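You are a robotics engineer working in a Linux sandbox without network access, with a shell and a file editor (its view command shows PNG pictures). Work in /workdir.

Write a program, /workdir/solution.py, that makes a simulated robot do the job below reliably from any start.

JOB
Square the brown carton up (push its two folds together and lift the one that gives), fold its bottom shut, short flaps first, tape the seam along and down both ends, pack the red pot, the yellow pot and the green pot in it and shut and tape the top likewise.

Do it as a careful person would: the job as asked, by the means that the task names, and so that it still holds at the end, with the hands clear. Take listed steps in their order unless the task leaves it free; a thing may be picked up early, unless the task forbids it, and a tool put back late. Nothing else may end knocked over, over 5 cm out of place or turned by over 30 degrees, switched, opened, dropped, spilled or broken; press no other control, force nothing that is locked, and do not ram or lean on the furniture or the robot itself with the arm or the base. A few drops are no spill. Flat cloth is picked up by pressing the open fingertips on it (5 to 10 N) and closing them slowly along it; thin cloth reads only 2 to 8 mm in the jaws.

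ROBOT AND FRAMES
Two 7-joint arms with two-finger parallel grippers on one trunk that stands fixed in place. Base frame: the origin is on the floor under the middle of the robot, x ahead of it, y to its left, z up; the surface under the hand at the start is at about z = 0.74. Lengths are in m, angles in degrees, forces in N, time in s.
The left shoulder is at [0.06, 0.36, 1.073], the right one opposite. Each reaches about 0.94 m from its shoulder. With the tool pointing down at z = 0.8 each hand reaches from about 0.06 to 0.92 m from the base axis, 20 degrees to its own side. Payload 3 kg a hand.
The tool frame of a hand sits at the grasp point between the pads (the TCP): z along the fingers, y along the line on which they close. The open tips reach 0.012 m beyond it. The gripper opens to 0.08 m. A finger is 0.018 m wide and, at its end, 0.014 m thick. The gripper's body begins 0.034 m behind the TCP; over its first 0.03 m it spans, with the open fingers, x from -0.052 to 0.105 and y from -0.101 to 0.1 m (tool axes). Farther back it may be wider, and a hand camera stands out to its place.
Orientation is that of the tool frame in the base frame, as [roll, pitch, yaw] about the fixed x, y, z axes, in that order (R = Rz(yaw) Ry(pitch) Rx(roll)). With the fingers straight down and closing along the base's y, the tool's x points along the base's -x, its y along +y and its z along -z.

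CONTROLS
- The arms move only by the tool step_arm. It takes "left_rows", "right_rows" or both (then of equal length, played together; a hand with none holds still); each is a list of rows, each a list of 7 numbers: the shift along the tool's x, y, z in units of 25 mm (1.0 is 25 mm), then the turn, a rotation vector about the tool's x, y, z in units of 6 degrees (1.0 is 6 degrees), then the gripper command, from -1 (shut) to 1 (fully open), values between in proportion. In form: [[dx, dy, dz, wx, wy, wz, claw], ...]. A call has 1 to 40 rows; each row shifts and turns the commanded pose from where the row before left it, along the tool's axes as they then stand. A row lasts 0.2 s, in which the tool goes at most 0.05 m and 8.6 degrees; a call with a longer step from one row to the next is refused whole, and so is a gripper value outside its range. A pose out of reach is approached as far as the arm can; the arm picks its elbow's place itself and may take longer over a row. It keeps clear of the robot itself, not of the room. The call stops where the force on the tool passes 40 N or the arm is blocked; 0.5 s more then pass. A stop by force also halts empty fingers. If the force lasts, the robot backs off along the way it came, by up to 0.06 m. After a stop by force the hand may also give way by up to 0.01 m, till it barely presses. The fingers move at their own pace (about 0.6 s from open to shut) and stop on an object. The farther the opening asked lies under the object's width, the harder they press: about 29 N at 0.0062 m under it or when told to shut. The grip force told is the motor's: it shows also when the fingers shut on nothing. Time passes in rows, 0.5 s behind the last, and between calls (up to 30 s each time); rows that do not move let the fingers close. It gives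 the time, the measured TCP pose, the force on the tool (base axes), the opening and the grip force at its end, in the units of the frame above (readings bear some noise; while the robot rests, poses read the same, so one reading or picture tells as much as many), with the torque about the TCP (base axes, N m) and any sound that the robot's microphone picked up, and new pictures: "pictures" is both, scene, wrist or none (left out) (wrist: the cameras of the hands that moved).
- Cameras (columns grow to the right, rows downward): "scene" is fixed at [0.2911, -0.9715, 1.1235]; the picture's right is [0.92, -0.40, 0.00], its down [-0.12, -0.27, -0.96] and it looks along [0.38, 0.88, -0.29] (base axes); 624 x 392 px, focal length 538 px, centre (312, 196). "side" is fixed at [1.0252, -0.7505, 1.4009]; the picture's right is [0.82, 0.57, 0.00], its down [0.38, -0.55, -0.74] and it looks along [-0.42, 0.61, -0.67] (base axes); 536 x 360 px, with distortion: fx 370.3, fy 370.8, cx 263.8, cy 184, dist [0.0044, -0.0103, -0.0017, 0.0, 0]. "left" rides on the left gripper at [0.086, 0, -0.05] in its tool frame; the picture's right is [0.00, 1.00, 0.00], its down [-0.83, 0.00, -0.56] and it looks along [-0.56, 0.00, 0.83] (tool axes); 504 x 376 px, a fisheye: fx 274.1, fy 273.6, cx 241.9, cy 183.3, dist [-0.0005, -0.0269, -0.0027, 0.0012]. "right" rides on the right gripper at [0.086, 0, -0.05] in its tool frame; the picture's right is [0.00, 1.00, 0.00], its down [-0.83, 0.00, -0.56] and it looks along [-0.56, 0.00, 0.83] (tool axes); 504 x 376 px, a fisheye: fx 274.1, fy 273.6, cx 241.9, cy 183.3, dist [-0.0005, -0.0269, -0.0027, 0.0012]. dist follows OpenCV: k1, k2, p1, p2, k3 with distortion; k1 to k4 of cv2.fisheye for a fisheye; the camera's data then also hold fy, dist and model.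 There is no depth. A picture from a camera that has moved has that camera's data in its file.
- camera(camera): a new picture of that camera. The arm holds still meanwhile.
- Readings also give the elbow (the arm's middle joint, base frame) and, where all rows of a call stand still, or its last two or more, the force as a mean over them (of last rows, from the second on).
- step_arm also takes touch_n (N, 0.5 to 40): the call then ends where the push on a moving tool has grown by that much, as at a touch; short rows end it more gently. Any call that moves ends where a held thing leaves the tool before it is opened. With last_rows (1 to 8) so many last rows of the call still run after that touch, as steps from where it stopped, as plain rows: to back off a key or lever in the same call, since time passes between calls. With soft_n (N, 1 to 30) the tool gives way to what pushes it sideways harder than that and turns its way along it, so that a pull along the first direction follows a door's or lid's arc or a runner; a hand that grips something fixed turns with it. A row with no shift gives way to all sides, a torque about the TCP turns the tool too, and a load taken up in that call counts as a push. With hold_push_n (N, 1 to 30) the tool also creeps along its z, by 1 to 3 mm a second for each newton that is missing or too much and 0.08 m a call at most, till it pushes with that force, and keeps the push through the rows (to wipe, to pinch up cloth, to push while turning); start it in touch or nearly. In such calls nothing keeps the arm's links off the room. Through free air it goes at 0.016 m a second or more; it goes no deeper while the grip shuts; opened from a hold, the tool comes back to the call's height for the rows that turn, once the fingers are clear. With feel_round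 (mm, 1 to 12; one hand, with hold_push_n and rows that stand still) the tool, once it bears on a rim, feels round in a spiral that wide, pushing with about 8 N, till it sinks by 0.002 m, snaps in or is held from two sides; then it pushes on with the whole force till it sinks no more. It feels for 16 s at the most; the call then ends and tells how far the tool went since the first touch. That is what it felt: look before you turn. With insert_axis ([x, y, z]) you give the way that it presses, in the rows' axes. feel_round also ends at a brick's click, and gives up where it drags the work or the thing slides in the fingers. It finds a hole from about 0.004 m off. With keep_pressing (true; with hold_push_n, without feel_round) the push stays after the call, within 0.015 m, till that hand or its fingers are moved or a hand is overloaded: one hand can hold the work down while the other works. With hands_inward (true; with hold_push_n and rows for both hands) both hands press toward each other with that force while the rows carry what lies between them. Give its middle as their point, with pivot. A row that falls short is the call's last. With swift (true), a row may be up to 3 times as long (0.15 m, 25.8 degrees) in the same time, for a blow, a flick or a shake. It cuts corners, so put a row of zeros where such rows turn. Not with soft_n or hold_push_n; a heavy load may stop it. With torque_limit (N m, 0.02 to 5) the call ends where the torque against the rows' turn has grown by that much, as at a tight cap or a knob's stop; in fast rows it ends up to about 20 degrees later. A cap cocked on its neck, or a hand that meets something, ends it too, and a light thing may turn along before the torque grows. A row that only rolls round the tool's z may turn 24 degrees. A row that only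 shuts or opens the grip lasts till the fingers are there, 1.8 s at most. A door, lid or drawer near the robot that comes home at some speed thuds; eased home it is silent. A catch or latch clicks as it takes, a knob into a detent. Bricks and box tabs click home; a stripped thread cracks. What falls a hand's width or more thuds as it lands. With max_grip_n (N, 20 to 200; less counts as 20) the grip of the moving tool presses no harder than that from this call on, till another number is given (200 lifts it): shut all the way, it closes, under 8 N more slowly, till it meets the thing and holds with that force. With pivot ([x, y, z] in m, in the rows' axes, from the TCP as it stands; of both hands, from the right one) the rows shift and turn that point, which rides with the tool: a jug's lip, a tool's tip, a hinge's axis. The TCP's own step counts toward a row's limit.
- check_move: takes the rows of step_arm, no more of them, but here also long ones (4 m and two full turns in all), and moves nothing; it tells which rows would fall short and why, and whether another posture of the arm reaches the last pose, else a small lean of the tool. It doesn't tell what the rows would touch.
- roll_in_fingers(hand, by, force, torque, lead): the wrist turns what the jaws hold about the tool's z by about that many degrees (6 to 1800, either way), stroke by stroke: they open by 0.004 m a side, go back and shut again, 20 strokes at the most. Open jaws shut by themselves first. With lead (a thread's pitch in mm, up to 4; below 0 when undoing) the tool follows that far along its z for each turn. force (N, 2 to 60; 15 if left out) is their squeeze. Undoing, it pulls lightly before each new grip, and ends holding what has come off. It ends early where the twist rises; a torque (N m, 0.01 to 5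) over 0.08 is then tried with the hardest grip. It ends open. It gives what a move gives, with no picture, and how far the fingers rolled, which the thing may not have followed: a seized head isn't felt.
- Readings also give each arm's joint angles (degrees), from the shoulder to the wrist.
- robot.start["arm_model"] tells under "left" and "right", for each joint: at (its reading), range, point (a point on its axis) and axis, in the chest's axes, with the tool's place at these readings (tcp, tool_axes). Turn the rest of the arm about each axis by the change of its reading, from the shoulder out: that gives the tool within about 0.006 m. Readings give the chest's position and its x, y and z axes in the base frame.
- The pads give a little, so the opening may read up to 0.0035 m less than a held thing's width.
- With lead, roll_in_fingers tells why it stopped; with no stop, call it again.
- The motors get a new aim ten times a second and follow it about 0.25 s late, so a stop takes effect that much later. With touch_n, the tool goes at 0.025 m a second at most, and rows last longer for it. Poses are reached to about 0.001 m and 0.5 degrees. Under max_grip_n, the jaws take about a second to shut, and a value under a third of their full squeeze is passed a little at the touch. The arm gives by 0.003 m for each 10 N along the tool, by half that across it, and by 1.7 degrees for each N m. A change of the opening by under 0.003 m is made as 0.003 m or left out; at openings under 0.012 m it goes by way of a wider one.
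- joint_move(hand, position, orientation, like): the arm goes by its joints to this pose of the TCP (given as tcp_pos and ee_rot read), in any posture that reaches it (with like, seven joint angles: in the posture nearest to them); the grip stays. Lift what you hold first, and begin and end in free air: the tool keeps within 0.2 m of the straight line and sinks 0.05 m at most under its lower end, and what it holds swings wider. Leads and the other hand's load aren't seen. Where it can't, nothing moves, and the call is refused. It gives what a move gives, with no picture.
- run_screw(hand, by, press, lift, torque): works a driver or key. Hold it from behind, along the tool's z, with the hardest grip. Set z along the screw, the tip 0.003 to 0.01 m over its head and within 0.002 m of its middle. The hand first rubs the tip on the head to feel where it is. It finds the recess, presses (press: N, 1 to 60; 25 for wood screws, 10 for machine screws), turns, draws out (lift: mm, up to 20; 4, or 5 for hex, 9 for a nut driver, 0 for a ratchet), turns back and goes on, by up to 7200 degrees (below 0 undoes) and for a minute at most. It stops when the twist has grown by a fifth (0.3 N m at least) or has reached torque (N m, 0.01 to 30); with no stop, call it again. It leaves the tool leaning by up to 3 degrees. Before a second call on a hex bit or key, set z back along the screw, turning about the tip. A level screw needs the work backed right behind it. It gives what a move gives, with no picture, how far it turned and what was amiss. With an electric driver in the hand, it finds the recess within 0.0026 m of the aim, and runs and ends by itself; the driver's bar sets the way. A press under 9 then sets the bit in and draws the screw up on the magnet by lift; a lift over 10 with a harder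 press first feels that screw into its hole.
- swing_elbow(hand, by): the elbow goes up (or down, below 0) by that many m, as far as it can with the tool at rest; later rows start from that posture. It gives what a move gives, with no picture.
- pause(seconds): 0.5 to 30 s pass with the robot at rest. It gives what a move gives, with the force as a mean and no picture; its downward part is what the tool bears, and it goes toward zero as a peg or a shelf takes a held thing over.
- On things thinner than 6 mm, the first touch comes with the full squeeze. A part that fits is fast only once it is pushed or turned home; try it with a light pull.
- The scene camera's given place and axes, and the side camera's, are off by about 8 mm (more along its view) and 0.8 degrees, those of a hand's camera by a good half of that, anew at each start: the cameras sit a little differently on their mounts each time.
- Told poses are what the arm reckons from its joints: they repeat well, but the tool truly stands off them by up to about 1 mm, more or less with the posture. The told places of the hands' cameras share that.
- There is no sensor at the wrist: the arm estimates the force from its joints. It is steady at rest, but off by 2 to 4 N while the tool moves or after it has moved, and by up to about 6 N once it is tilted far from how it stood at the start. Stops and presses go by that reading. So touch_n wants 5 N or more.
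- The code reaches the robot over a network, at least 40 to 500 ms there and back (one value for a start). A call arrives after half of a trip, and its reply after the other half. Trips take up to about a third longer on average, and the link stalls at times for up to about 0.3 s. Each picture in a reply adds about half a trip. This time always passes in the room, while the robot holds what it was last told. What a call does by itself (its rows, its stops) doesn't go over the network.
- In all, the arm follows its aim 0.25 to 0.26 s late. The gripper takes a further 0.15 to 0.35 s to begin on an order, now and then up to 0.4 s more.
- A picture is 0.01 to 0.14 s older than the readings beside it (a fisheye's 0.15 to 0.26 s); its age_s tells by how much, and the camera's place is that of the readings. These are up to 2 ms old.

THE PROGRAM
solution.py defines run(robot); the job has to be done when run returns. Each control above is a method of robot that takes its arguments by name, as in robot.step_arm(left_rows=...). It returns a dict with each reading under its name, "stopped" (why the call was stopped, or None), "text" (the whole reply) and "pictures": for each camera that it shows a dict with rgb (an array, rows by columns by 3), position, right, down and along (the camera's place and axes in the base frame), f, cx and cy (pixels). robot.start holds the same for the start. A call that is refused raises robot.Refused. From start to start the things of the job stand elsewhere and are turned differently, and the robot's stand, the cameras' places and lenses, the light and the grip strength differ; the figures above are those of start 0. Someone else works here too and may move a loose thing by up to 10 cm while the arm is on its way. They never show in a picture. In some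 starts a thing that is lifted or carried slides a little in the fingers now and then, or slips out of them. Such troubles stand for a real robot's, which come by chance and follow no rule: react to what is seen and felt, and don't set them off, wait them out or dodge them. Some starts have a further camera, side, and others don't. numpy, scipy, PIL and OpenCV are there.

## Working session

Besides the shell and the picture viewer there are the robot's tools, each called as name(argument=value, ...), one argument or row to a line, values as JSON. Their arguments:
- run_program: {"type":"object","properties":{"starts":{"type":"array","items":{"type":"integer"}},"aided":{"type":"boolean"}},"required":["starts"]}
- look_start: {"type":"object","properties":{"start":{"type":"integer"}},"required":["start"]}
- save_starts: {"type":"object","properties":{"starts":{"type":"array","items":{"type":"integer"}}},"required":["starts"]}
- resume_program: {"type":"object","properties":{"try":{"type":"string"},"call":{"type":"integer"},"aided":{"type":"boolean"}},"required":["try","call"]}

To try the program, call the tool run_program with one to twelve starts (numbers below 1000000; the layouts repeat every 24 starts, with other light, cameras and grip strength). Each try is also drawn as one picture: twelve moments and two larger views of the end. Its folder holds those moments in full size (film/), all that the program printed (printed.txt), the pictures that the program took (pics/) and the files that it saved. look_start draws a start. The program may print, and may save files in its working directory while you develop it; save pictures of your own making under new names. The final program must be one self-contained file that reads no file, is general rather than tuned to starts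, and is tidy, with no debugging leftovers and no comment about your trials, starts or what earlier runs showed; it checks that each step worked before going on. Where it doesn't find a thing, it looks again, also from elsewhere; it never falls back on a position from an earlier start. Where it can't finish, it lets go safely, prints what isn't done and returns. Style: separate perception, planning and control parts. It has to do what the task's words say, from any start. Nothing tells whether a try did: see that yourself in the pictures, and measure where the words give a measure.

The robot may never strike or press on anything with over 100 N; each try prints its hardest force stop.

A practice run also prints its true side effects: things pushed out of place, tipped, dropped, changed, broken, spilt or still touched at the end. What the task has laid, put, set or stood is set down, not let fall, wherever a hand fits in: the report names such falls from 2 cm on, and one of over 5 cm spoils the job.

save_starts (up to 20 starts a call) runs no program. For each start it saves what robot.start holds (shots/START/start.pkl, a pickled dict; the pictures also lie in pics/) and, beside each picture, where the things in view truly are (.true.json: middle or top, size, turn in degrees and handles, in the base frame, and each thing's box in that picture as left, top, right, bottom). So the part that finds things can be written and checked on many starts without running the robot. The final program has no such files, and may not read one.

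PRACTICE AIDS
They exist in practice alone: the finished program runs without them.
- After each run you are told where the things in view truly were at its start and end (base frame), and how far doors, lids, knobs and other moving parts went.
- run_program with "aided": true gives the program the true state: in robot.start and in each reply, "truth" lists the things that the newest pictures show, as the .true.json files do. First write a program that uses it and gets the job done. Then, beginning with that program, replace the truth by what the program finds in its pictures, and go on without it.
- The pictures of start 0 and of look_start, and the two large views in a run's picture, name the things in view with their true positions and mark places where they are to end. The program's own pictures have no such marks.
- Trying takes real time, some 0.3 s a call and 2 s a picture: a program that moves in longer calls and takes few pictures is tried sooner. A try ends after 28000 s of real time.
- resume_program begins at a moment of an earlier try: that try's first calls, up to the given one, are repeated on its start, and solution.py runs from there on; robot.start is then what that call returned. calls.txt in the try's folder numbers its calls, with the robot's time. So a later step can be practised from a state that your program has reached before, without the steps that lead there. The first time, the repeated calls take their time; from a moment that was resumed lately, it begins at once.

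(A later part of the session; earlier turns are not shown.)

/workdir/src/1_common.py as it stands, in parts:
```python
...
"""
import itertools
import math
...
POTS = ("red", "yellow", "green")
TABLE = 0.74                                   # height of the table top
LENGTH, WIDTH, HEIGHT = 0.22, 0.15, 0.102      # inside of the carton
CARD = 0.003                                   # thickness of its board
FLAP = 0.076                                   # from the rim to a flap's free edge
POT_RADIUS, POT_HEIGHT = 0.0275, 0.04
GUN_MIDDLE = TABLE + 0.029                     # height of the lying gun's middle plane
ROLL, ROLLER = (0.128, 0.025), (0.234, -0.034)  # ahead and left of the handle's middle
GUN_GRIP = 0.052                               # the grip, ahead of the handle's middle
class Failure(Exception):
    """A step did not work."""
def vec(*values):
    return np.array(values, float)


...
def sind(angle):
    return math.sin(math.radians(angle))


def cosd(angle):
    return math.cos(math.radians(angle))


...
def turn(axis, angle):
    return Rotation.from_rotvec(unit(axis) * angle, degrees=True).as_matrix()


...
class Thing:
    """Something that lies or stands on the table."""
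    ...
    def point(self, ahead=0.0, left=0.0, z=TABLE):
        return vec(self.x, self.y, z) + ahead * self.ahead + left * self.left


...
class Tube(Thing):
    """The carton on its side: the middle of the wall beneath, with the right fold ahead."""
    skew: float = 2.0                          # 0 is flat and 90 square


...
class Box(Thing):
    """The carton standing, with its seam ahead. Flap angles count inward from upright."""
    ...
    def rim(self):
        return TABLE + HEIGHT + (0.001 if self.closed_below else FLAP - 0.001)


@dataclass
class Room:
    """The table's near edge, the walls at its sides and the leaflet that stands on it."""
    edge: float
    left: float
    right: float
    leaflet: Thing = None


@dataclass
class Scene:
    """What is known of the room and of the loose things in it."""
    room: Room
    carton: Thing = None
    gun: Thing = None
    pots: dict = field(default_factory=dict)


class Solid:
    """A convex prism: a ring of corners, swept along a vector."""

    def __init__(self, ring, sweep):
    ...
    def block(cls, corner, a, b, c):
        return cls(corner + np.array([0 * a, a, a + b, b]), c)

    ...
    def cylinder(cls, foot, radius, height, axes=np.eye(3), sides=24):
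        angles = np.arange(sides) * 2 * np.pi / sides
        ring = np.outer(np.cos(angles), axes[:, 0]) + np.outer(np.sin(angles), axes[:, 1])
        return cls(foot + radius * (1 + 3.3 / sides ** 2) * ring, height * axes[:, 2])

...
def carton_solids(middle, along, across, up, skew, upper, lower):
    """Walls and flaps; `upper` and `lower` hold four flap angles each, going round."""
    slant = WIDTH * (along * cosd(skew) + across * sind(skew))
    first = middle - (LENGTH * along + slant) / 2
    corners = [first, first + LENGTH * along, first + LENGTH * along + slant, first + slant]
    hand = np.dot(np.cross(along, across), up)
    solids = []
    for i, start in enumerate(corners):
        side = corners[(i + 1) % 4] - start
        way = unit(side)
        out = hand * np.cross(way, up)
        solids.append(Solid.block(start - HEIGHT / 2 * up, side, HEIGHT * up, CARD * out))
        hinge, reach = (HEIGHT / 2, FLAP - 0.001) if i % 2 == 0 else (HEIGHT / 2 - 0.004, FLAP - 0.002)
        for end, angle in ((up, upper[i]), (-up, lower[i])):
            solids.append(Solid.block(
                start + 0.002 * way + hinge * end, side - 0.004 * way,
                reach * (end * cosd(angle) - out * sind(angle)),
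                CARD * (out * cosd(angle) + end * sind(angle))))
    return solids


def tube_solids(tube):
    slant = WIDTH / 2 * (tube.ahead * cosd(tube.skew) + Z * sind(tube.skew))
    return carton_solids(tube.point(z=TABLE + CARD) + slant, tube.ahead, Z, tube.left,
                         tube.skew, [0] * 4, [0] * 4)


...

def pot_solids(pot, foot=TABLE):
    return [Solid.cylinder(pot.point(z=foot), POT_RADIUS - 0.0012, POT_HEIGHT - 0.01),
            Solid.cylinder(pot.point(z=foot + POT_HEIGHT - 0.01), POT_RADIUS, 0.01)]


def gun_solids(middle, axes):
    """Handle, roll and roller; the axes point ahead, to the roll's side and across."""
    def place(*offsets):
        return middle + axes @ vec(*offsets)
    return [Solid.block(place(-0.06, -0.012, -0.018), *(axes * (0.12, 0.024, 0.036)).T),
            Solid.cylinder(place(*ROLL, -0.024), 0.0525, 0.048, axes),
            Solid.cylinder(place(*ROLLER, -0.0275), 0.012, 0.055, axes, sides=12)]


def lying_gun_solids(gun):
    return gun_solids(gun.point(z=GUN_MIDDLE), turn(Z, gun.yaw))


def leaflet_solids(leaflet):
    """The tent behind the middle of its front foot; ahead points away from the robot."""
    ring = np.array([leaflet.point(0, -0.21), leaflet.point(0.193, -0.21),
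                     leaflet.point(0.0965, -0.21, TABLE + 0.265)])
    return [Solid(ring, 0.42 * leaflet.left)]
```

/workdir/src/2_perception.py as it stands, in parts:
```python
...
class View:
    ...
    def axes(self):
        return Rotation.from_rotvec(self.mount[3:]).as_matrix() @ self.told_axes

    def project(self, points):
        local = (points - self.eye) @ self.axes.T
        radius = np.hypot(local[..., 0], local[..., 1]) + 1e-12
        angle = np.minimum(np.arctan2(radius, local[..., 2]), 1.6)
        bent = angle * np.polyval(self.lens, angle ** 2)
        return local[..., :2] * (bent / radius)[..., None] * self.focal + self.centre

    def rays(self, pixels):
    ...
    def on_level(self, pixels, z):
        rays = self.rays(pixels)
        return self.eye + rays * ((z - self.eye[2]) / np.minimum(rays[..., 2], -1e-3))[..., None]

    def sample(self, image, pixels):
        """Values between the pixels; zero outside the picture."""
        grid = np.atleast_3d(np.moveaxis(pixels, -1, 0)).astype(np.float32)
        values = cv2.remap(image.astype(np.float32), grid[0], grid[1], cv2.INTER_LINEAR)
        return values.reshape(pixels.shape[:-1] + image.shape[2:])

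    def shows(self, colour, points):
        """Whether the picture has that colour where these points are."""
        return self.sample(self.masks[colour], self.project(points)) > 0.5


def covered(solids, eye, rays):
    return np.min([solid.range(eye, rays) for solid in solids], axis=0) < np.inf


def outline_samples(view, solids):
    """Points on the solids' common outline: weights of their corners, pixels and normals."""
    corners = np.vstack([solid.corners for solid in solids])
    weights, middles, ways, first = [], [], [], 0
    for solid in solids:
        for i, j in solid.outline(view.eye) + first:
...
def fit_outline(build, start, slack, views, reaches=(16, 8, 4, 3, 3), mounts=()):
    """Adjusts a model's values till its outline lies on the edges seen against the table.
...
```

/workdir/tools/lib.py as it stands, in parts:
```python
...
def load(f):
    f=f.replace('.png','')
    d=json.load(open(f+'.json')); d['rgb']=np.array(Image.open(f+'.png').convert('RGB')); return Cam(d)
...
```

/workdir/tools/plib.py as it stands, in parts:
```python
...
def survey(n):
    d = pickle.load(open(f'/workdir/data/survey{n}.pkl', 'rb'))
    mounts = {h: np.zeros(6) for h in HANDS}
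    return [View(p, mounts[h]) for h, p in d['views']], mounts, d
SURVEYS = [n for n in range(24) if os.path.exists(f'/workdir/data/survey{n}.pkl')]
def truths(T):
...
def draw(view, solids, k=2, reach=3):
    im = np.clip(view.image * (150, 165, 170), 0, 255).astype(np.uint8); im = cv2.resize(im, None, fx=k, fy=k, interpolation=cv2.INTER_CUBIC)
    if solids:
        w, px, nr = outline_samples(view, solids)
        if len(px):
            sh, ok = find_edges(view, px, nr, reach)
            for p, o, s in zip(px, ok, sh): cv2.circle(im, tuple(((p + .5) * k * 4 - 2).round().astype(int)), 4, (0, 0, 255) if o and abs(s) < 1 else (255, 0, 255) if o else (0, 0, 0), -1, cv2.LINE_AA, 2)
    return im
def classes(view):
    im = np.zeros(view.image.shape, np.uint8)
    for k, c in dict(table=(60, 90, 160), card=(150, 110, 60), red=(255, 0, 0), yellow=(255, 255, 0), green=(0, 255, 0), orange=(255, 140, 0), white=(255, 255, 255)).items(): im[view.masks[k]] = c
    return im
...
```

```bash
cd /workdir; python3 - <<'E'
s=open('src/1_common.py').read()
s=s.replace("ROLL, ROLLER = (0.128, 0.025), (0.234, -0.034)","ROLL, ROLLER = (0.129, 0.027), (0.234, -0.032)")
s=s.replace("skew: float = 2.0  ","skew: float = 2.3  ")
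s=s.replace("""        solids.append(Solid.block(start - HEIGHT / 2 * up, side, HEIGHT * up, CARD * out))
        hinge, reach = (HEIGHT / 2, FLAP - 0.001) if i % 2 == 0 else (HEIGHT / 2 - 0.004, FLAP - 0.002)
""","""        solids.append(Solid.block(start - HEIGHT / 2 * up - 0.001 * way, side + 0.002 * way,
                                  HEIGHT * up, CARD * out))
        hinge = HEIGHT / 2 - SHORT_DROP * (i % 2)
""").replace("start + 0.002 * way + hinge * end, side - 0.004 * way,\n                reach * (","start + 0.0027 * way + hinge * end, side - 0.0054 * way,\n                FLAP * (")
s=s.replace("FLAP = 0.076                                   # from the rim to a flap's free edge","FLAP = 0.076                                   # from a flap's hinge to its free edge\nSHORT_DROP = 0.004                             # the short flaps hinge that far under the rim")
s=s.replace("""    return [Solid.block(place(-0.06, -0.012, -0.018), *(axes * (0.12, 0.024, 0.036)).T),
            Solid.cylinder(place(*ROLL, -0.024), 0.0525, 0.048, axes),
            Solid.cylinder(place(*ROLLER, -0.0275), 0.012, 0.055, axes, sides=12)]""","""    half = [(0.0065, -0.017), (0.0105, -0.013), (0.0105, 0.013), (0.0065, 0.017)]
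    ring = [place(-0.058, sign * a, sign * b) for sign in (1, -1) for a, b in half]
    return [Solid(np.array(ring), 0.118 * axes[:, 0]),
            Solid.cylinder(place(*ROLL, -0.0255), 0.0528, 0.051, axes),
            Solid.cylinder(place(*ROLLER, -0.027), 0.012, 0.054, axes, sides=12)]""")
open('src/1_common.py','w').write(s)
E
cat >> src/2_perception.py <<'E'


def overlap(views, solids, colours, room):
    """How well the solids cover what has these colours, and nothing of the bare table (0 to 1)."""
    right = wrong = 0
    for view in views:
        pixels = np.stack(np.meshgrid(*(np.arange(0, n, 3) for n in view.image.shape[1::-1])), axis=-1)
        inside = covered(solids, view.eye, view.rays(pixels))
        around = cv2.dilate(inside.astype(np.uint8), np.ones((11, 11))).astype(bool) & ~inside
        around &= room.holds(view.on_level(pixels, TABLE))
        coloured = np.any([view.masks[colour][::3, ::3] for colour in colours], axis=0)
        right += np.sum(inside & coloured)
        wrong += np.sum(inside & view.masks["table"][::3, ::3]) + np.sum(around & coloured)
    return right / (right + wrong + 15)


def search(views, marks, region, step, yaws):
    """The pose in the region at which marked points of a thing best show their colours."""
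    xs, ys = (np.arange(low, high + step / 2, step) for low, high in region)
    places = np.stack(np.meshgrid(xs, ys, [0.0], indexing="ij"), axis=-1).reshape(-1, 1, 3)
    scores = np.zeros((len(yaws), len(places)))
    for view in views:
        for colour, points, weight in marks:
            votes = view.masks[colour].astype(np.float32)
            if colour != "table" and weight > 0:
                votes -= view.masks["table"]
            for i, yaw in enumerate(yaws):
                scores[i] += weight * view.sample(votes, view.project(places + points @ turn(Z, yaw).T)).mean(axis=1)
    i, j = np.unravel_index(scores.argmax(), scores.shape)
    return Thing(*places[j, 0, :2], yaws[i])


def circle(x, y, z, radius, count=8):
    angles = np.arange(count) * 2 * np.pi / count
    return np.c_[x + radius * np.cos(angles), y + radius * np.sin(angles), np.full(count, z)]


def pose_of(thing):
    return vec(thing.x, thing.y, thing.yaw)


def find_room(views):
    """The table's near edge and its sides, and the leaflet."""
    xs, ys = np.arange(0.2, 1.0, 0.005), np.arange(-1.2, 0.9, 0.005)
    grid = np.stack(np.meshgrid(xs, ys, [TABLE], indexing="ij"), axis=-1)[:, :, 0]
    table = np.any([view.shows("table", grid) for view in views], axis=0).astype(np.uint8)
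    table = cv2.morphologyEx(table, cv2.MORPH_OPEN, np.ones((7, 7))).astype(bool)
    if table.sum() < 4000:
        raise Failure("the table is not in view")
    edge = np.percentile(xs[table.argmax(axis=0)][table.any(axis=0)], 30)
    strip = table[(xs > edge + 0.03) & (xs < edge + 0.25)]
    room = Room(edge + 0.005, np.median(ys[::-1][strip[:, ::-1].argmax(axis=1)]), np.median(ys[strip.argmax(axis=1)]))

    across = np.linspace(-0.2, 0.2, 11)
    face = np.array([(0.364 * up, side, TABLE + up) for up in (0.008, 0.03, 0.1) for side in across])
    before = np.array([(-0.012, side, TABLE) for side in across])
    beside = np.array([(ahead, side, TABLE) for ahead in (0, 0.03) for side in (-0.23, 0.23)])
    marks = [("white", face, 2), ("white", before, -1), ("table", beside, 1)]
    guess = search(views, marks, ((edge + 0.2, edge + 0.65), (room.right, room.left)), 0.015, np.arange(-24, 25, 6))
    values, _ = fit_outline(lambda v: leaflet_solids(Thing(*v)), pose_of(guess), vec(0.02, 0.03, 5), views, (8, 4, 3))
    if overlap(views, leaflet_solids(Thing(*values)), ["white"], room) > 0.5:
        room.leaflet = Thing(*values)
    return room


def find_pot(views, colour, scene):
    """The pot of that colour, if it stands on the table."""
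    top = TABLE + POT_HEIGHT
    marks = [(colour, circle(0, 0, top, 0.021), 1), (colour, circle(0, 0, top, 0.04), -1),
             ("table", circle(0, 0, top, 0.04), 0.3), ("orange", circle(0, 0, top, 0.045), -1)]
    views = [view.without(lying_gun_solids(scene.gun)) for view in views] if scene.gun else views
    guess = search(views, marks, scene.room.region(0.02), 0.007, [0])
    values, agreement = fit_outline(lambda v: pot_solids(Thing(*v)), pose_of(guess)[:2], vec(0.01, 0.01), views, (10, 5, 3, 3))
    pot = Thing(*values)
    return pot if agreement > 0.6 and overlap(views, pot_solids(pot), [colour], scene.room) > 0.7 else None


def find_gun(views, room):
    """The tape gun, if it lies on the table."""
    top = GUN_MIDDLE + 0.0255
    handle = np.array([(ahead, 0, GUN_MIDDLE + 0.012) for ahead in np.linspace(-0.05, 0.05, 5)])
    hub = vec(*ROLL, 0)
    roll = search(views, [("orange", circle(0, 0, top, 0.044), 1), ("red", circle(0, 0, top, 0.022), 1)],
                  room.region(0.03), 0.008, [0])
    middle = search(views, [("red", handle - hub, 1)], ((roll.x, roll.x), (roll.y, roll.y)), 1, np.arange(-180, 180, 2))
    start = vec(*middle.point(-hub[0], -hub[1])[:2], middle.yaw)
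    values, agreement = fit_outline(lambda v: lying_gun_solids(Thing(*v)), start, vec(0.01, 0.01, 4), views, (10, 5, 3, 3))
    gun = Thing(*values)
    return gun if agreement > 0.55 and overlap(views, lying_gun_solids(gun), ["red", "orange"], room) > 0.75 else None


def find_carton(views, guesses, room, spread=0.14, turns=30):
    """The carton in the best fitting of the guessed shapes, near the guessed place."""
    best = (0.0, None)
    for guess in guesses:
        solids = guess.solids()
        inner = np.vstack([0.9 * solid.corners + 0.1 * solid.corners.mean(axis=0) for solid in solids])
        inner = (inner[::3] - guess.point(z=0)) @ turn(Z, guess.yaw)
        place = search(views, [("card", inner, 1)], [(c - spread, c + spread) for c in (guess.x, guess.y)],
                       0.014, guess.yaw + np.arange(-turns, turns + 1, 7.5))
        start = replace(guess, x=place.x, y=place.y, yaw=place.yaw)
        values, agreement = fit_outline(lambda v: start.changed(v).solids(), *start.freedom(), views, (20, 12, 6, 4, 3, 3))
        found = start.changed(values)
        quality = overlap(views, found.solids(), ["card", "orange"], room)
        if quality > 0.85 and agreement > 0.5 and quality + 0.2 * agreement > best[0]:
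            best = (quality + 0.2 * agreement, found)
    return best[1]


def calibrate(views, scene, mounts):
    """Learns the cameras' mounts from all that lies on the table, and sharpens its places."""
    colours = list(scene.pots)

    def things(v):
        pots = {colour: Thing(*v[6 + 2 * i:8 + 2 * i]) for i, colour in enumerate(colours)}
        return replace(scene, carton=Tube(*v[:3]), gun=Thing(*v[3:6]), pots=pots)

    start = np.concatenate([pose_of(scene.carton), pose_of(scene.gun)] + [pose_of(scene.pots[c])[:2] for c in colours])
    values, agreement = fit_outline(lambda v: things(v).solids(), start, vec(*[0.02, 0.02, 5] * 2, *[0.02] * 2 * len(colours)),
                                    views, (16, 10, 6, 4, 3, 3), mounts)
    return things(values), agreement
E
python3 - <<'E'
s=open('/workdir/src/2_perception.py').read()
s=s.replace('''        return self.sample(self.masks[colour], self.project(points)) > 0.5
''','''        return self.sample(self.masks[colour], self.project(points)) > 0.5

    def without(self, solids):
        """The view with no colours where these solids are."""
        hidden = np.zeros(self.image.shape[:2], np.uint8)
        for solid in solids:
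            cv2.fillConvexPoly(hidden, cv2.convexHull(self.project(solid.corners).astype(np.int32)), 1)
        shown = cv2.dilate(hidden, np.ones((7, 7))) == 0
        view = copy.copy(self)
        view.masks = {colour: mask & shown for colour, mask in self.masks.items()}
        return view
''')
open('/workdir/src/2_perception.py','w').write(s)
s=open('/workdir/src/1_common.py').read()
s=s.replace("import itertools","import copy\nimport itertools")
s=s.replace('''    skew: float = 2.3                          # 0 is flat and 90 square
''','''    skew: float = 2.3                          # 0 is flat and 90 square

    def solids(self):
        slant = WIDTH / 2 * (self.ahead * cosd(self.skew) + Z * sind(self.skew))
        return carton_solids(self.point(z=TABLE + CARD) + slant, self.ahead, Z, self.left,
                             self.skew, [0] * 4, [0] * 4)

    def freedom(self):
        """The values that a fit may change, and by how much."""
        return vec(self.x, self.y, self.yaw, self.skew), vec(0.02, 0.02, 8, min(self.skew / 3, 10))

    def changed(self, values):
        return Tube(*values)
''')
s=s.replace('''else FLAP - 0.001)
''','''else FLAP - 0.001)

    def solids(self):
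        upper = [self.long_flaps[0], self.short_flaps[0], self.long_flaps[1], self.short_flaps[1]]
        solids = carton_solids(self.point(z=self.rim - HEIGHT / 2), self.ahead, self.left, Z,
                               self.skew, upper, [0] * 4)
        return [s for i, s in enumerate(solids) if i % 3 < 2 or not self.closed_below]

    def freedom(self):
        """The values that a fit may change, and by how much."""
        values = vec(self.x, self.y, self.yaw, self.skew, *self.long_flaps, *self.short_flaps)
        return values, vec(0.02, 0.02, 8, 0.2 if self.closed_below else 8, 10, 10, 10, 10)

    def changed(self, values):
        return Box(*values[:4], self.closed_below, tuple(values[4:6]), tuple(values[6:]))
''')
a=s.index("def tube_solids"); b=s.index("def pot_solids"); s=s[:a]+s[b:]
s=s.replace('''    leaflet: Thing = None
''','''    leaflet: Thing = None

    def region(self, margin):
        """The ranges of x and y in which things are looked for."""
        return (self.edge + margin, self.edge + 0.55), (self.right + margin, self.left - margin)

    def holds(self, points):
        """Whether the points lie over the table."""
        (near, far), (right, left) = self.region(0.01)
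        x, y = points[..., 0], points[..., 1]
        return (x > near) & (x < far) & (y > right) & (y < left)
''')
s=s.replace('''    pots: dict = field(default_factory=dict)
''','''    pots: dict = field(default_factory=dict)

    def solids(self):
        pots = [solid for pot in self.pots.values() for solid in pot_solids(pot)]
        return self.carton.solids() + lying_gun_solids(self.gun) + pots
''')
open('/workdir/src/1_common.py','w').write(s)
E
cat > /tmp/t4.py <<'E'
exec(open('/workdir/tools/plib.py').read())
out={}
for n in SURVEYS:
    vs,m,d=survey(n); T=truths(d['truth']); t=time.time()
    room=find_room(vs[:2]); t1=time.time()-t; sc=Scene(room); sc.gun=find_gun(vs[:2],room)
    sc.carton=find_carton(vs[:2],[Tube(room.edge+0.2,-0.15,-90)],room,0.25,45)
    sc.pots={c:find_pot(vs[:2],c,sc) for c in POTS}
    if None in (sc.gun,sc.carton,*sc.pots.values()): print(n,'MISSING',sc); continue
    sc,ag=calibrate(vs,sc,list(m.values())); out[n]=sc
    F={'carton':sc.carton,'gun':sc.gun,'leaflet':room.leaflet,**sc.pots}
    print(n,'%.2f %.0f %.0fs'%(ag,t1,time.time()-t),'%.2f %.2f %.2f'%(room.edge,room.left,room.right),*[k[0]+':'+('None' if F[k] is None else ','.join('%.1f'%e for e in ((pose_of(F[k])-pose_of(T[k]))*(1000,1000,1))[:2 if k in POTS else 3])) for k in T])
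pickle.dump({n:(vars(s.room)|{'leaflet':s.room.leaflet and vars(s.room.leaflet)},vars(s.carton),vars(s.gun),{c:vars(p) for c,p in s.pots.items()}) for n,s in out.items()},open('/workdir/data/scenes.pkl','wb'))
E
python3 /tmp/t4.py
```

```text
0 0.97 0 2s 0.48 0.38 -0.95 c:0.9,0.5,-0.4 r:-0.0,-0.2 y:0.1,0.5 g:0.5,0.2 g:0.9,0.2,0.2 l:10.6,-7.5,-0.3
1 0.97 0 2s 0.57 0.38 -0.94 c:0.4,0.9,0.4 r:-0.0,0.1 y:0.5,-0.3 g:0.2,-0.5 g:0.7,0.8,-0.4
2 0.96 0 2s 0.53 0.44 -0.88 c:0.1,-0.4,-0.0 r:-0.4,-1.5 y:0.1,-0.4 g:0.1,-1.0 g:0.8,0.9,-0.4
3 0.96 0 2s 0.34 0.44 -0.89 c:0.8,0.4,-0.4 r:-0.1,0.3 y:-0.4,0.4 g:-0.3,-0.0 g:0.9,-0.3,-0.5 l:-0.4,-2.2,3.7
4 MISSING Scene(room=Room(edge=np.float64(0.47500000000000026), left=np.float64(0.37999999999996636), right=np.float64(-0.9350000000000056), leaflet=Thing(x=np.float64(0.8902606789327314), y=np.float64(-0.19215526350304926), yaw=np.float64(-11.283112065553892))), carton=Tube(x=np.float64(0.6893624322586718), y=np.float64(-0.24058594694425953), yaw=np.float64(-84.53613447252451), skew=np.float64(2.2621499486551326)), gun=Thing(x=np.float64(0.6661116378151128), y=np.float64(-0.6539879896672047), yaw=np.float64(-0.35360219217398925)), pots={'red': Thing(x=np.float64(0.6480489985757562), y=np.float64(-0.05051963428042459), yaw=0.0), 'yellow': None, 'green': Thing(x=np.float64(0.7545642874109325), y=np.float64(0.14016557036162736), yaw=0.0)})
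5 0.97 0 2s 0.48 0.39 -0.94 c:0.3,1.1,-0.1 r:-0.3,0.6 y:0.4,1.8 g:0.5,1.5 g:-0.2,1.1,0.1 l:-1.5,2.8,-0.3
6 0.97 0 2s 0.43 0.44 -0.90 c:0.3,0.7,0.1 r:-0.3,0.8 y:0.3,1.4 g:-0.3,0.5 g:1.1,0.5,-0.0
7 0.97 0 2s 0.52 0.43 -0.89 c:-0.1,-0.9,-0.1 r:-0.3,-1.0 y:-0.0,-1.4 g:-0.1,-0.4 g:-0.5,-1.1,-0.2
8 0.96 0 2s 0.53 0.53 -0.79 c:0.6,-0.0,0.1 r:0.2,0.1 y:-0.5,-0.3 g:0.5,-0.1 g:1.0,0.2,-0.1
9 MISSING Scene(room=Room(edge=np.float64(0.47500000000000026), left=np.float64(0.38999999999996615), right=np.float64(-0.9350000000000056), leaflet=Thing(x=np.float64(0.9642447565300575), y=np.float64(-0.29097605407267896), yaw=np.float64(-0.46235467047321127))), carton=Tube(x=np.float64(0.6887875830088716), y=np.float64(-0.17030332323385977), yaw=np.float64(-109.27895437283787), skew=np.float64(2.3159768484847247)), gun=Thing(x=np.float64(0.6058393733707647), y=np.float64(-0.6354754443123202), yaw=np.float64(9.529987953244062)), pots={'red': None, 'yellow': Thing(x=np.float64(0.6502845635748773), y=np.float64(0.1784121332052821), yaw=0.0), 'green': None})
10 0.96 0 2s 0.48 0.38 -0.96 c:0.2,-0.2,-0.4 r:-0.2,-0.6 y:-0.3,0.1 g:-0.2,-0.6 g:0.3,-0.7,-0.5 l:6.3,-1.0,-0.2
11 0.96 0 2s 0.43 0.48 -0.84 c:-0.1,0.8,-0.4 r:-0.4,0.4 y:-0.4,-0.0 g:-0.8,-0.2 g:-0.5,0.8,-0.6
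12 0.96 0 2s 0.57 0.48 -0.86 c:0.1,0.3,0.1 r:-0.3,-0.5 y:-0.5,-0.3 g:-0.5,-0.3 g:-0.5,-0.1,-0.7
14 MISSING Scene(room=Room(edge=np.float64(0.47500000000000026), left=np.float64(0.5449999999999628), right=np.float64(-0.7950000000000086), leaflet=Thing(x=np.float64(0.8704157123149894), y=np.float64(-0.00667760477466256), yaw=np.float64(2.891168646414937))), carton=Tube(x=np.float64(0.6647359283325349), y=np.float64(-0.07652644286979549), yaw=np.float64(-87.09350130392454), skew=np.float64(2.1645750113558107)), gun=Thing(x=np.float64(0.7287851327772455), y=np.float64(-0.47742871692163513), yaw=np.float64(-7.091257946855299)), pots={'red': None, 'yellow': Thing(x=np.float64(0.7962520541655651), y=np.float64(0.32517120646457504), yaw=0.0), 'green': Thing(x=np.float64(0.722500134298373), y=np.float64(0.16077662122123612), yaw=0.0)})
15 0.96 0 2s 0.47 0.38 -0.96 c:0.7,0.5,-0.5 r:-0.3,0.2 y:0.7,0.6 g:0.8,0.3 g:0.3,0.3,0.3 l:-7.1,-9.0,-0.0
16 MISSING Scene(room=Room(edge=np.float64(0.5250000000000002), left=np.float64(0.3449999999999671), right=np.float64(-0.9900000000000044), leaflet=Thing(x=np.float64(0.9932881421933706), y=np.float64(-0.22498387893714533), yaw=np.float64(-9.815477915441573))), carton=Tube(x=np.float64(0.6262689417787671), y=np.float64(-0.22205520680344468), yaw=np.float64(-85.73842161641392), skew=np.float64(2.390039723101005)), gun=Thing(x=np.float64(0.7169818204171676), y=np.float64(-0.6385776804000913), yaw=np.float64(15.278546629382014)), pots={'red': Thing(x=np.float64(0.6237286556376602), y=np.float64(-0.0030624124681859054), yaw=0.0), 'yellow': Thing(x=np.float64(0.8208790566243532), y=np.float64(-0.12344880190257443), yaw=0.0), 'green': None})
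17 MISSING Scene(room=Room(edge=np.float64(0.4250000000000002), left=np.float64(0.4299999999999653), right=np.float64(-0.9050000000000062), leaflet=Thing(x=np.float64(0.8238518803449566), y=np.float64(-0.1996444466460504), yaw=np.float64(-8.467259523304492))), carton=Tube(x=np.float64(0.6609178713070206), y=np.float64(-0.17046678284217484), yaw=np.float64(-91.00272427410673), skew=np.float64(2.3706475667822615)), gun=Thing(x=np.float64(0.5701818062661812), y=np.float64(-0.5705522104081155), yaw=np.float64(-3.1597766364377318)), pots={'red': Thing(x=np.float64(0.5552670246158228), y=np.float64(0.11421330586206273), yaw=0.0), 'yellow': Thing(x=np.float64(0.5067029736381795), y=np.float64(-0.020755738412609956), yaw=0.0), 'green': None})
18 MISSING Scene(room=Room(edge=np.float64(0.47500000000000026), left=np.float64(0.4399999999999651), right=np.float64(-0.9000000000000064), leaflet=Thing(x=np.float64(0.9087934458522043), y=np.float64(-0.35136084858113886), yaw=np.float64(4.908073542222321))), carton=Tube(x=np.float64(0.708411721685005), y=np.float64(-0.11635547911696899), yaw=np.float64(-89.13949331415212), skew=np.float64(1.996188270890515)), gun=Thing(x=np.float64(0.5972319672627238), y=np.float64(-0.5572061613760723), yaw=np.float64(14.935945774358323)), pots={'red': Thing(x=np.float64(0.5285125261153064), y=np.float64(-0.020641160199759073), yaw=0.0), 'yellow': Thing(x=np.float64(0.5743595436560405), y=np.float64(0.10663953170979744), yaw=0.0), 'green': None})
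19 MISSING Scene(room=Room(edge=np.float64(0.5150000000000002), left=np.float64(0.4299999999999653), right=np.float64(-0.8950000000000065), leaflet=Thing(x=np.float64(0.9943781944855312), y=np.float64(-0.2446147461437358), yaw=np.float64(-4.714177922090242))), carton=Tube(x=np.float64(0.7538364532836216), y=np.float64(-0.14947252205293574), yaw=np.float64(-87.54037758295503), skew=np.float64(2.4740527734826494)), gun=Thing(x=np.float64(0.6880656143944012), y=np.float64(-0.5223571389674225), yaw=np.float64(17.10116586592229)), pots={'red': None, 'yellow': None, 'green': None})
20 0.97 0 2s 0.43 0.47 -0.84 c:-0.7,0.7,0.6 r:-1.1,0.7 y:-0.7,1.1 g:-0.7,2.1 g:0.6,-0.5,-0.1 l:0.5,2.0,-0.0
21 0.94 0 2s 0.48 0.38 -0.95 c:0.2,1.2,-0.5 r:-0.0,1.4 y:-1.3,0.9 g:-0.7,1.2 g:0.3,1.1,-0.2 l:5.4,-1.0,-0.7
23 0.95 0 2s 0.48 0.45 -0.90 c:1.1,1.3,-0.0 r:0.2,2.1 y:-0.2,1.7 g:0.3,1.3 g:0.5,1.4,0.3 l:11.9,0.7,-1.0
```

```bash
cd /workdir; python3 - <<'E'
s=open('/workdir/src/2_perception.py').read()
a=s.index("def calibrate")
s=s[:a]+'''def calibrate(views, scene, mounts):
    """Learns the cameras' mounts from all that lies on the table, and sharpens its places."""
    colours = list(scene.pots)

    def things(v):
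        pots = {colour: Thing(*v[6 + 2 * i:8 + 2 * i]) for i, colour in enumerate(colours)}
        return replace(scene, carton=Tube(*v[:3]), gun=Thing(*v[3:6]), pots=pots)

    start = np.concatenate([pose_of(scene.carton), pose_of(scene.gun)]
                           + [pose_of(scene.pots[colour])[:2] for colour in colours])
    slack = vec(*[0.02, 0.02, 5] * 2, *[0.02, 0.02] * len(colours))
    values, agreement = fit_outline(lambda v: things(v).solids(), start, slack, views, (16, 10, 6, 4, 3, 3), mounts)
    return things(values), agreement
'''
open('/workdir/src/2_perception.py','w').write(s)
s=open('/tmp/t4.py').read()
s=s.replace("    sc.pots={c:find_pot(vs[:2],c,sc) for c in POTS}","    sc,ag=calibrate(vs,sc,list(m.values())); sc.pots={c:find_pot(vs,c,sc) for c in POTS}; room=sc.room=find_room(vs)")
s=s.replace("print(n,'MISSING',sc)","print(n,'MISSING',[c for c in POTS if not sc.pots[c]])")
open('/tmp/t4.py','w').write(s)
E
python3 /tmp/t4.py | cut -c1-120; python3 - <<'E'
exec(open('/workdir/tools/plib.py').read())
vs,m,d=survey(3); grid([draw(v,None,1) for v in vs[:2]]+[classes(v) for v in vs[:2]],4,scale=.7)
E
```

```text
0 0.97 0 5s 0.48 0.38 -0.95 c:1.0,0.5,-0.4 r:-0.0,-0.2 y:0.1,0.5 g:0.5,0.2 g:0.9,0.2,0.2 l:5.7,0.1,-0.5
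1 0.97 0 5s 0.58 0.38 -0.94 c:0.4,0.9,0.4 r:0.0,0.1 y:0.5,-0.3 g:0.2,-0.5 g:0.7,0.8,-0.4
2 0.96 0 5s 0.53 0.43 -0.90 c:0.1,-0.4,-0.0 r:-0.4,-1.5 y:0.1,-0.4 g:0.1,-1.0 g:0.8,1.0,-0.4
3 0.96 0 5s 0.34 0.43 -0.90 c:0.8,0.4,-0.4 r:-0.1,0.3 y:-0.4,0.4 g:-0.3,-0.0 g:0.9,-0.3,-0.5 l:5.6,-1.9,0.6
4 0.97 0 5s 0.48 0.38 -0.95 c:0.6,0.3,-0.0 r:0.5,0.5 y:-0.5,1.1 g:0.4,2.1 g:0.1,0.3,0.1 l:5.0,0.7,-0.6
5 0.97 0 5s 0.48 0.38 -0.94 c:0.3,1.1,-0.1 r:-0.3,0.6 y:0.4,1.8 g:0.5,1.5 g:-0.2,1.1,0.1 l:6.3,1.2,-0.6
6 0.97 0 5s 0.43 0.43 -0.90 c:0.3,0.7,0.1 r:-0.3,0.8 y:0.3,1.4 g:-0.3,0.5 g:1.1,0.5,-0.0
7 0.97 0 5s 0.53 0.43 -0.90 c:-0.1,-0.9,-0.1 r:-0.3,-1.0 y:-0.0,-1.4 g:-0.0,-0.4 g:-0.5,-1.1,-0.3
8 0.96 0 5s 0.53 0.53 -0.80 c:0.6,-0.0,0.1 r:0.2,0.1 y:-0.5,-0.3 g:0.6,-0.0 g:1.0,0.2,-0.1
9 0.95 0 5s 0.48 0.38 -0.94 c:0.4,-0.2,-0.5 r:0.4,-1.1 y:-0.2,-0.9 g:-0.0,-0.8 g:-0.4,0.0,-0.2
10 0.96 0 5s 0.48 0.38 -0.95 c:0.2,-0.3,-0.4 r:-0.1,-0.6 y:-0.3,0.1 g:-0.1,-0.5 g:0.3,-0.7,-0.5 l:5.0,-0.0,-0.0
11 0.96 0 5s 0.43 0.48 -0.85 c:-0.1,0.8,-0.4 r:-0.3,0.4 y:-0.4,-0.0 g:-0.7,-0.3 g:-0.5,0.8,-0.6
12 0.96 0 5s 0.57 0.48 -0.85 c:0.1,0.3,0.1 r:-0.3,-0.5 y:-0.5,-0.3 g:-0.5,-0.3 g:-0.5,-0.1,-0.7
14 0.97 0 5s 0.48 0.53 -0.79 c:0.3,0.7,-0.3 r:-1.0,0.1 y:0.6,1.6 g:0.2,1.4 g:1.0,0.5,0.2 l:5.8,0.9,0.2
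15 0.96 0 5s 0.48 0.38 -0.95 c:0.8,0.5,-0.5 r:-0.3,0.2 y:0.7,0.6 g:0.8,0.3 g:0.4,0.3,0.3 l:6.3,1.8,-0.3
16 0.97 0 5s 0.53 0.33 -0.99 c:1.0,0.6,-0.0 r:0.0,1.1 y:1.3,0.6 g:0.4,0.9 g:1.2,1.4,0.2
17 0.95 0 5s 0.43 0.43 -0.90 c:0.4,0.0,-0.4 r:0.3,0.1 y:0.5,0.4 g:-0.2,0.1 g:0.7,-0.2,-0.4 l:4.9,-0.6,-0.3
18 0.96 0 5s 0.48 0.43 -0.90 c:0.8,-1.3,0.1 r:-0.2,-0.0 y:0.5,0.5 g:0.0,-0.1 g:-0.0,-1.1,0.1 l:5.2,-1.1,0.1
19 0.95 0 5s 0.53 0.43 -0.90 c:-0.5,-0.3,-0.1 r:-1.4,0.2 y:-1.2,2.3 g:-1.6,2.1 g:0.7,-0.7,-0.1
20 0.97 0 5s 0.43 0.48 -0.85 c:-0.7,0.7,0.6 r:-1.0,0.7 y:-0.7,1.1 g:-0.6,2.1 g:0.6,-0.5,-0.1 l:6.2,-0.2,-0.0
21 0.94 0 5s 0.48 0.38 -0.94 c:0.2,1.2,-0.5 r:0.0,1.4 y:-1.3,0.9 g:-0.7,1.2 g:0.3,1.1,-0.2 l:5.8,0.4,-0.2
23 0.95 0 5s 0.48 0.43 -0.89 c:1.1,1.3,-0.0 r:0.2,2.1 y:-0.2,1.7 g:0.3,1.3 g:0.5,1.4,0.3 l:7.8,1.6,-0.3
```

View /workdir/v/s.png

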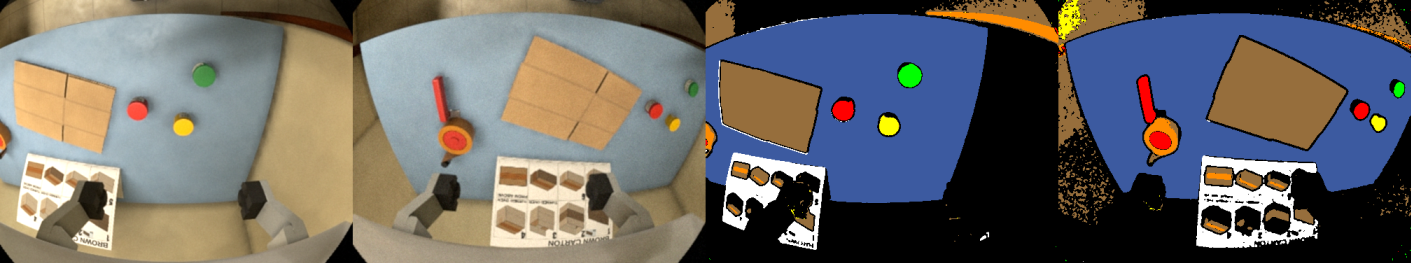

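```bash
cd /workdir
cat >> tools/plib.py <<'E'
def scenes():
    out = {}
    for n, (r, c, g, p) in pickle.load(open('/workdir/data/scenes.pkl', 'rb')).items():
        out[n] = Scene(Room(r['edge'], r['left'], r['right'], Thing(**r['leaflet'])), Tube(**c), Thing(**g), {k: Thing(**v) for k, v in p.items()})
    return out
E
python3 - <<'E'
exec(open('/workdir/tools/plib.py').read())
f=lambda t:'(%.2f %.2f %3.0f)'%(t.x,t.y,t.yaw)
for n,s in scenes().items(): print('%2d'%n,'%.2f %.2f'%(s.room.edge,s.room.left),'leaf',f(s.room.leaflet),'gun',f(s.gun),'cart',f(s.carton),*['%.2f,%.2f'%(p.x,p.y) for p in s.pots.values()])
d=pickle.load(open('data/survey0.pkl','rb'))['start']
print(d['arm_model']['left']); print([k for k in d])
E
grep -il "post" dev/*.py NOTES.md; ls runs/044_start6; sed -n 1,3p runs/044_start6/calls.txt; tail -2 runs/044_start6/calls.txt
```

```text
 0 0.48 0.38 leaf (0.88 -0.22  -3) gun (0.60 -0.64  22) cart (0.65 -0.25 -72) 0.56,-0.07 0.59,0.06 0.67,-0.06
 1 0.58 0.38 leaf (1.03 -0.33   9) gun (0.69 -0.49 -10) cart (0.74 -0.13 -88) 0.79,0.04 0.67,0.04 0.79,0.16
 2 0.53 0.43 leaf (0.98 -0.17   3) gun (0.72 -0.64  22) cart (0.70 -0.13 -111) 0.61,0.15 0.74,0.08 0.85,0.16
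 3 0.34 0.43 leaf (0.80 -0.26  -6) gun (0.54 -0.60  -2) cart (0.60 -0.16 -111) 0.57,0.05 0.62,0.17 0.47,0.22
 4 0.48 0.38 leaf (0.90 -0.19 -12) gun (0.67 -0.66   0) cart (0.70 -0.24 -86) 0.66,-0.05 0.65,0.15 0.75,0.14
 5 0.48 0.38 leaf (0.95 -0.23 -10) gun (0.69 -0.60  -6) cart (0.69 -0.18 -78) 0.63,-0.02 0.67,0.15 0.79,0.04
 6 0.43 0.43 leaf (0.90 -0.23  -0) gun (0.55 -0.59  10) cart (0.62 -0.14 -90) 0.74,0.18 0.80,0.01 0.50,0.10
 7 0.53 0.43 leaf (1.00 -0.23  -0) gun (0.65 -0.59  10) cart (0.72 -0.15 -90) 0.74,0.13 0.77,0.01 0.64,0.14
 8 0.53 0.53 leaf (1.00 -0.13   0) gun (0.65 -0.49  10) cart (0.72 -0.05 -90) 0.83,0.26 0.71,0.28 0.84,0.13
 9 0.48 0.38 leaf (0.95 -0.28   0) gun (0.60 -0.64  10) cart (0.68 -0.17 -109) 0.84,0.05 0.65,0.18 0.82,-0.04
10 0.48 0.38 leaf (0.86 -0.27  14) gun (0.61 -0.59   3) cart (0.67 -0.20 -112) 0.72,0.01 0.68,0.20 0.81,0.09
11 0.43 0.48 leaf (0.89 -0.24   1) gun (0.56 -0.55  30) cart (0.59 -0.12 -93) 0.50,0.08 0.60,0.14 0.73,0.06
12 0.57 0.48 leaf (1.08 -0.17  -0) gun (0.70 -0.53  12) cart (0.73 -0.13 -71) 0.69,0.22 0.77,0.14 0.72,0.06
14 0.48 0.53 leaf (0.88 -0.02   3) gun (0.73 -0.48  -7) cart (0.67 -0.08 -87) 0.57,0.10 0.80,0.32 0.73,0.15
15 0.48 0.38 leaf (0.92 -0.16   6) gun (0.70 -0.68  20) cart (0.68 -0.22 -94) 0.58,0.12 0.67,-0.03 0.67,0.14
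16 0.53 0.33 leaf (0.99 -0.22  -9) gun (0.72 -0.64  16) cart (0.62 -0.22 -85) 0.62,-0.00 0.82,-0.13 0.86,-0.02
17 0.43 0.43 leaf (0.84 -0.19 -10) gun (0.57 -0.57  -3) cart (0.67 -0.17 -92) 0.55,0.12 0.50,-0.01 0.70,0.07
18 0.48 0.43 leaf (0.90 -0.35   3) gun (0.60 -0.56  14) cart (0.71 -0.12 -89) 0.53,-0.02 0.58,0.10 0.69,0.05
19 0.53 0.43 leaf (1.01 -0.25  -5) gun (0.70 -0.52  17) cart (0.76 -0.15 -86) 0.63,0.02 0.80,0.11 0.73,0.21
20 0.43 0.48 leaf (0.91 -0.21   7) gun (0.61 -0.50  13) cart (0.57 -0.12 -94) 0.80,0.06 0.68,0.09 0.72,0.26
21 0.48 0.38 leaf (0.94 -0.17 -11) gun (0.62 -0.58  14) cart (0.67 -0.21 -115) 0.81,0.18 0.67,0.20 0.76,0.04
23 0.48 0.43 leaf (0.95 -0.18  -4) gun (0.66 -0.60  29) cart (0.67 -0.17 -115) 0.66,0.10 0.53,0.11 0.71,0.01
{'at': [20.38, 7.97, 5.68, 118.64, -0.98, 53.47, 26.56], 'range': [[-164.0, 164.0], [-99.0, 99.0], [-164.0, 164.0], [6.0, 174.0], [-164.0, 164.0], [-33.0, 179.0], [-209.0, 119.0]], 'point': [[0.06, 0.36, 0.0], [0.06, 0.36, 0.0], [0.1011, 0.3447, 0.313], [0.1744, 0.3088, 0.3016], [0.4948, 0.15, 0.1391], [0.4948, 0.15, 0.1391], [0.5734, 0.1106, 0.032]], 'axis': [[0.0, 0.0, -1.0], [0.3482, 0.9374, 0.0], [-0.1299, 0.0483, -0.9903], [0.4384, 0.8987, -0.0137], [-0.7182, 0.3595, 0.5957], [0.4476, 0.8942, 0.0], [0.0005, -0.0002, 1.0]], 'slides': [False, False, False, False, False, False, False], 'tcp': [0.5734, 0.1106, -0.068], 'tool_axes': [[-1.0, 0.0006, 0.0005], [0.0006, 1.0, 0.0002], [-0.0005, 0.0002, -1.0]]}
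['stopped', 'text', 'clock', 'left_tcp_pos', 'left_ee_rot', 'left_wrist_force', 'left_wrist_torque', 'left_opening', 'left_finger_force', 'left_joint angles', 'left_elbow', 'right_tcp_pos', 'right_ee_rot', 'right_wrist_force', 'right_wrist_torque', 'right_opening', 'right_finger_force', 'right_joint angles', 'right_elbow', 'chest position', 'chest axes', 'truth', 'arm_model']
dev/kin.py
NOTES.md
calls.txt
cmd.jsonl
film
film.png
pics
printed.txt
solution.py
1 2.7 s step_arm
2 4.8 s step_arm
3 7.1 s step_arm
297 570.5 s camera
298 570.8 s camera
```

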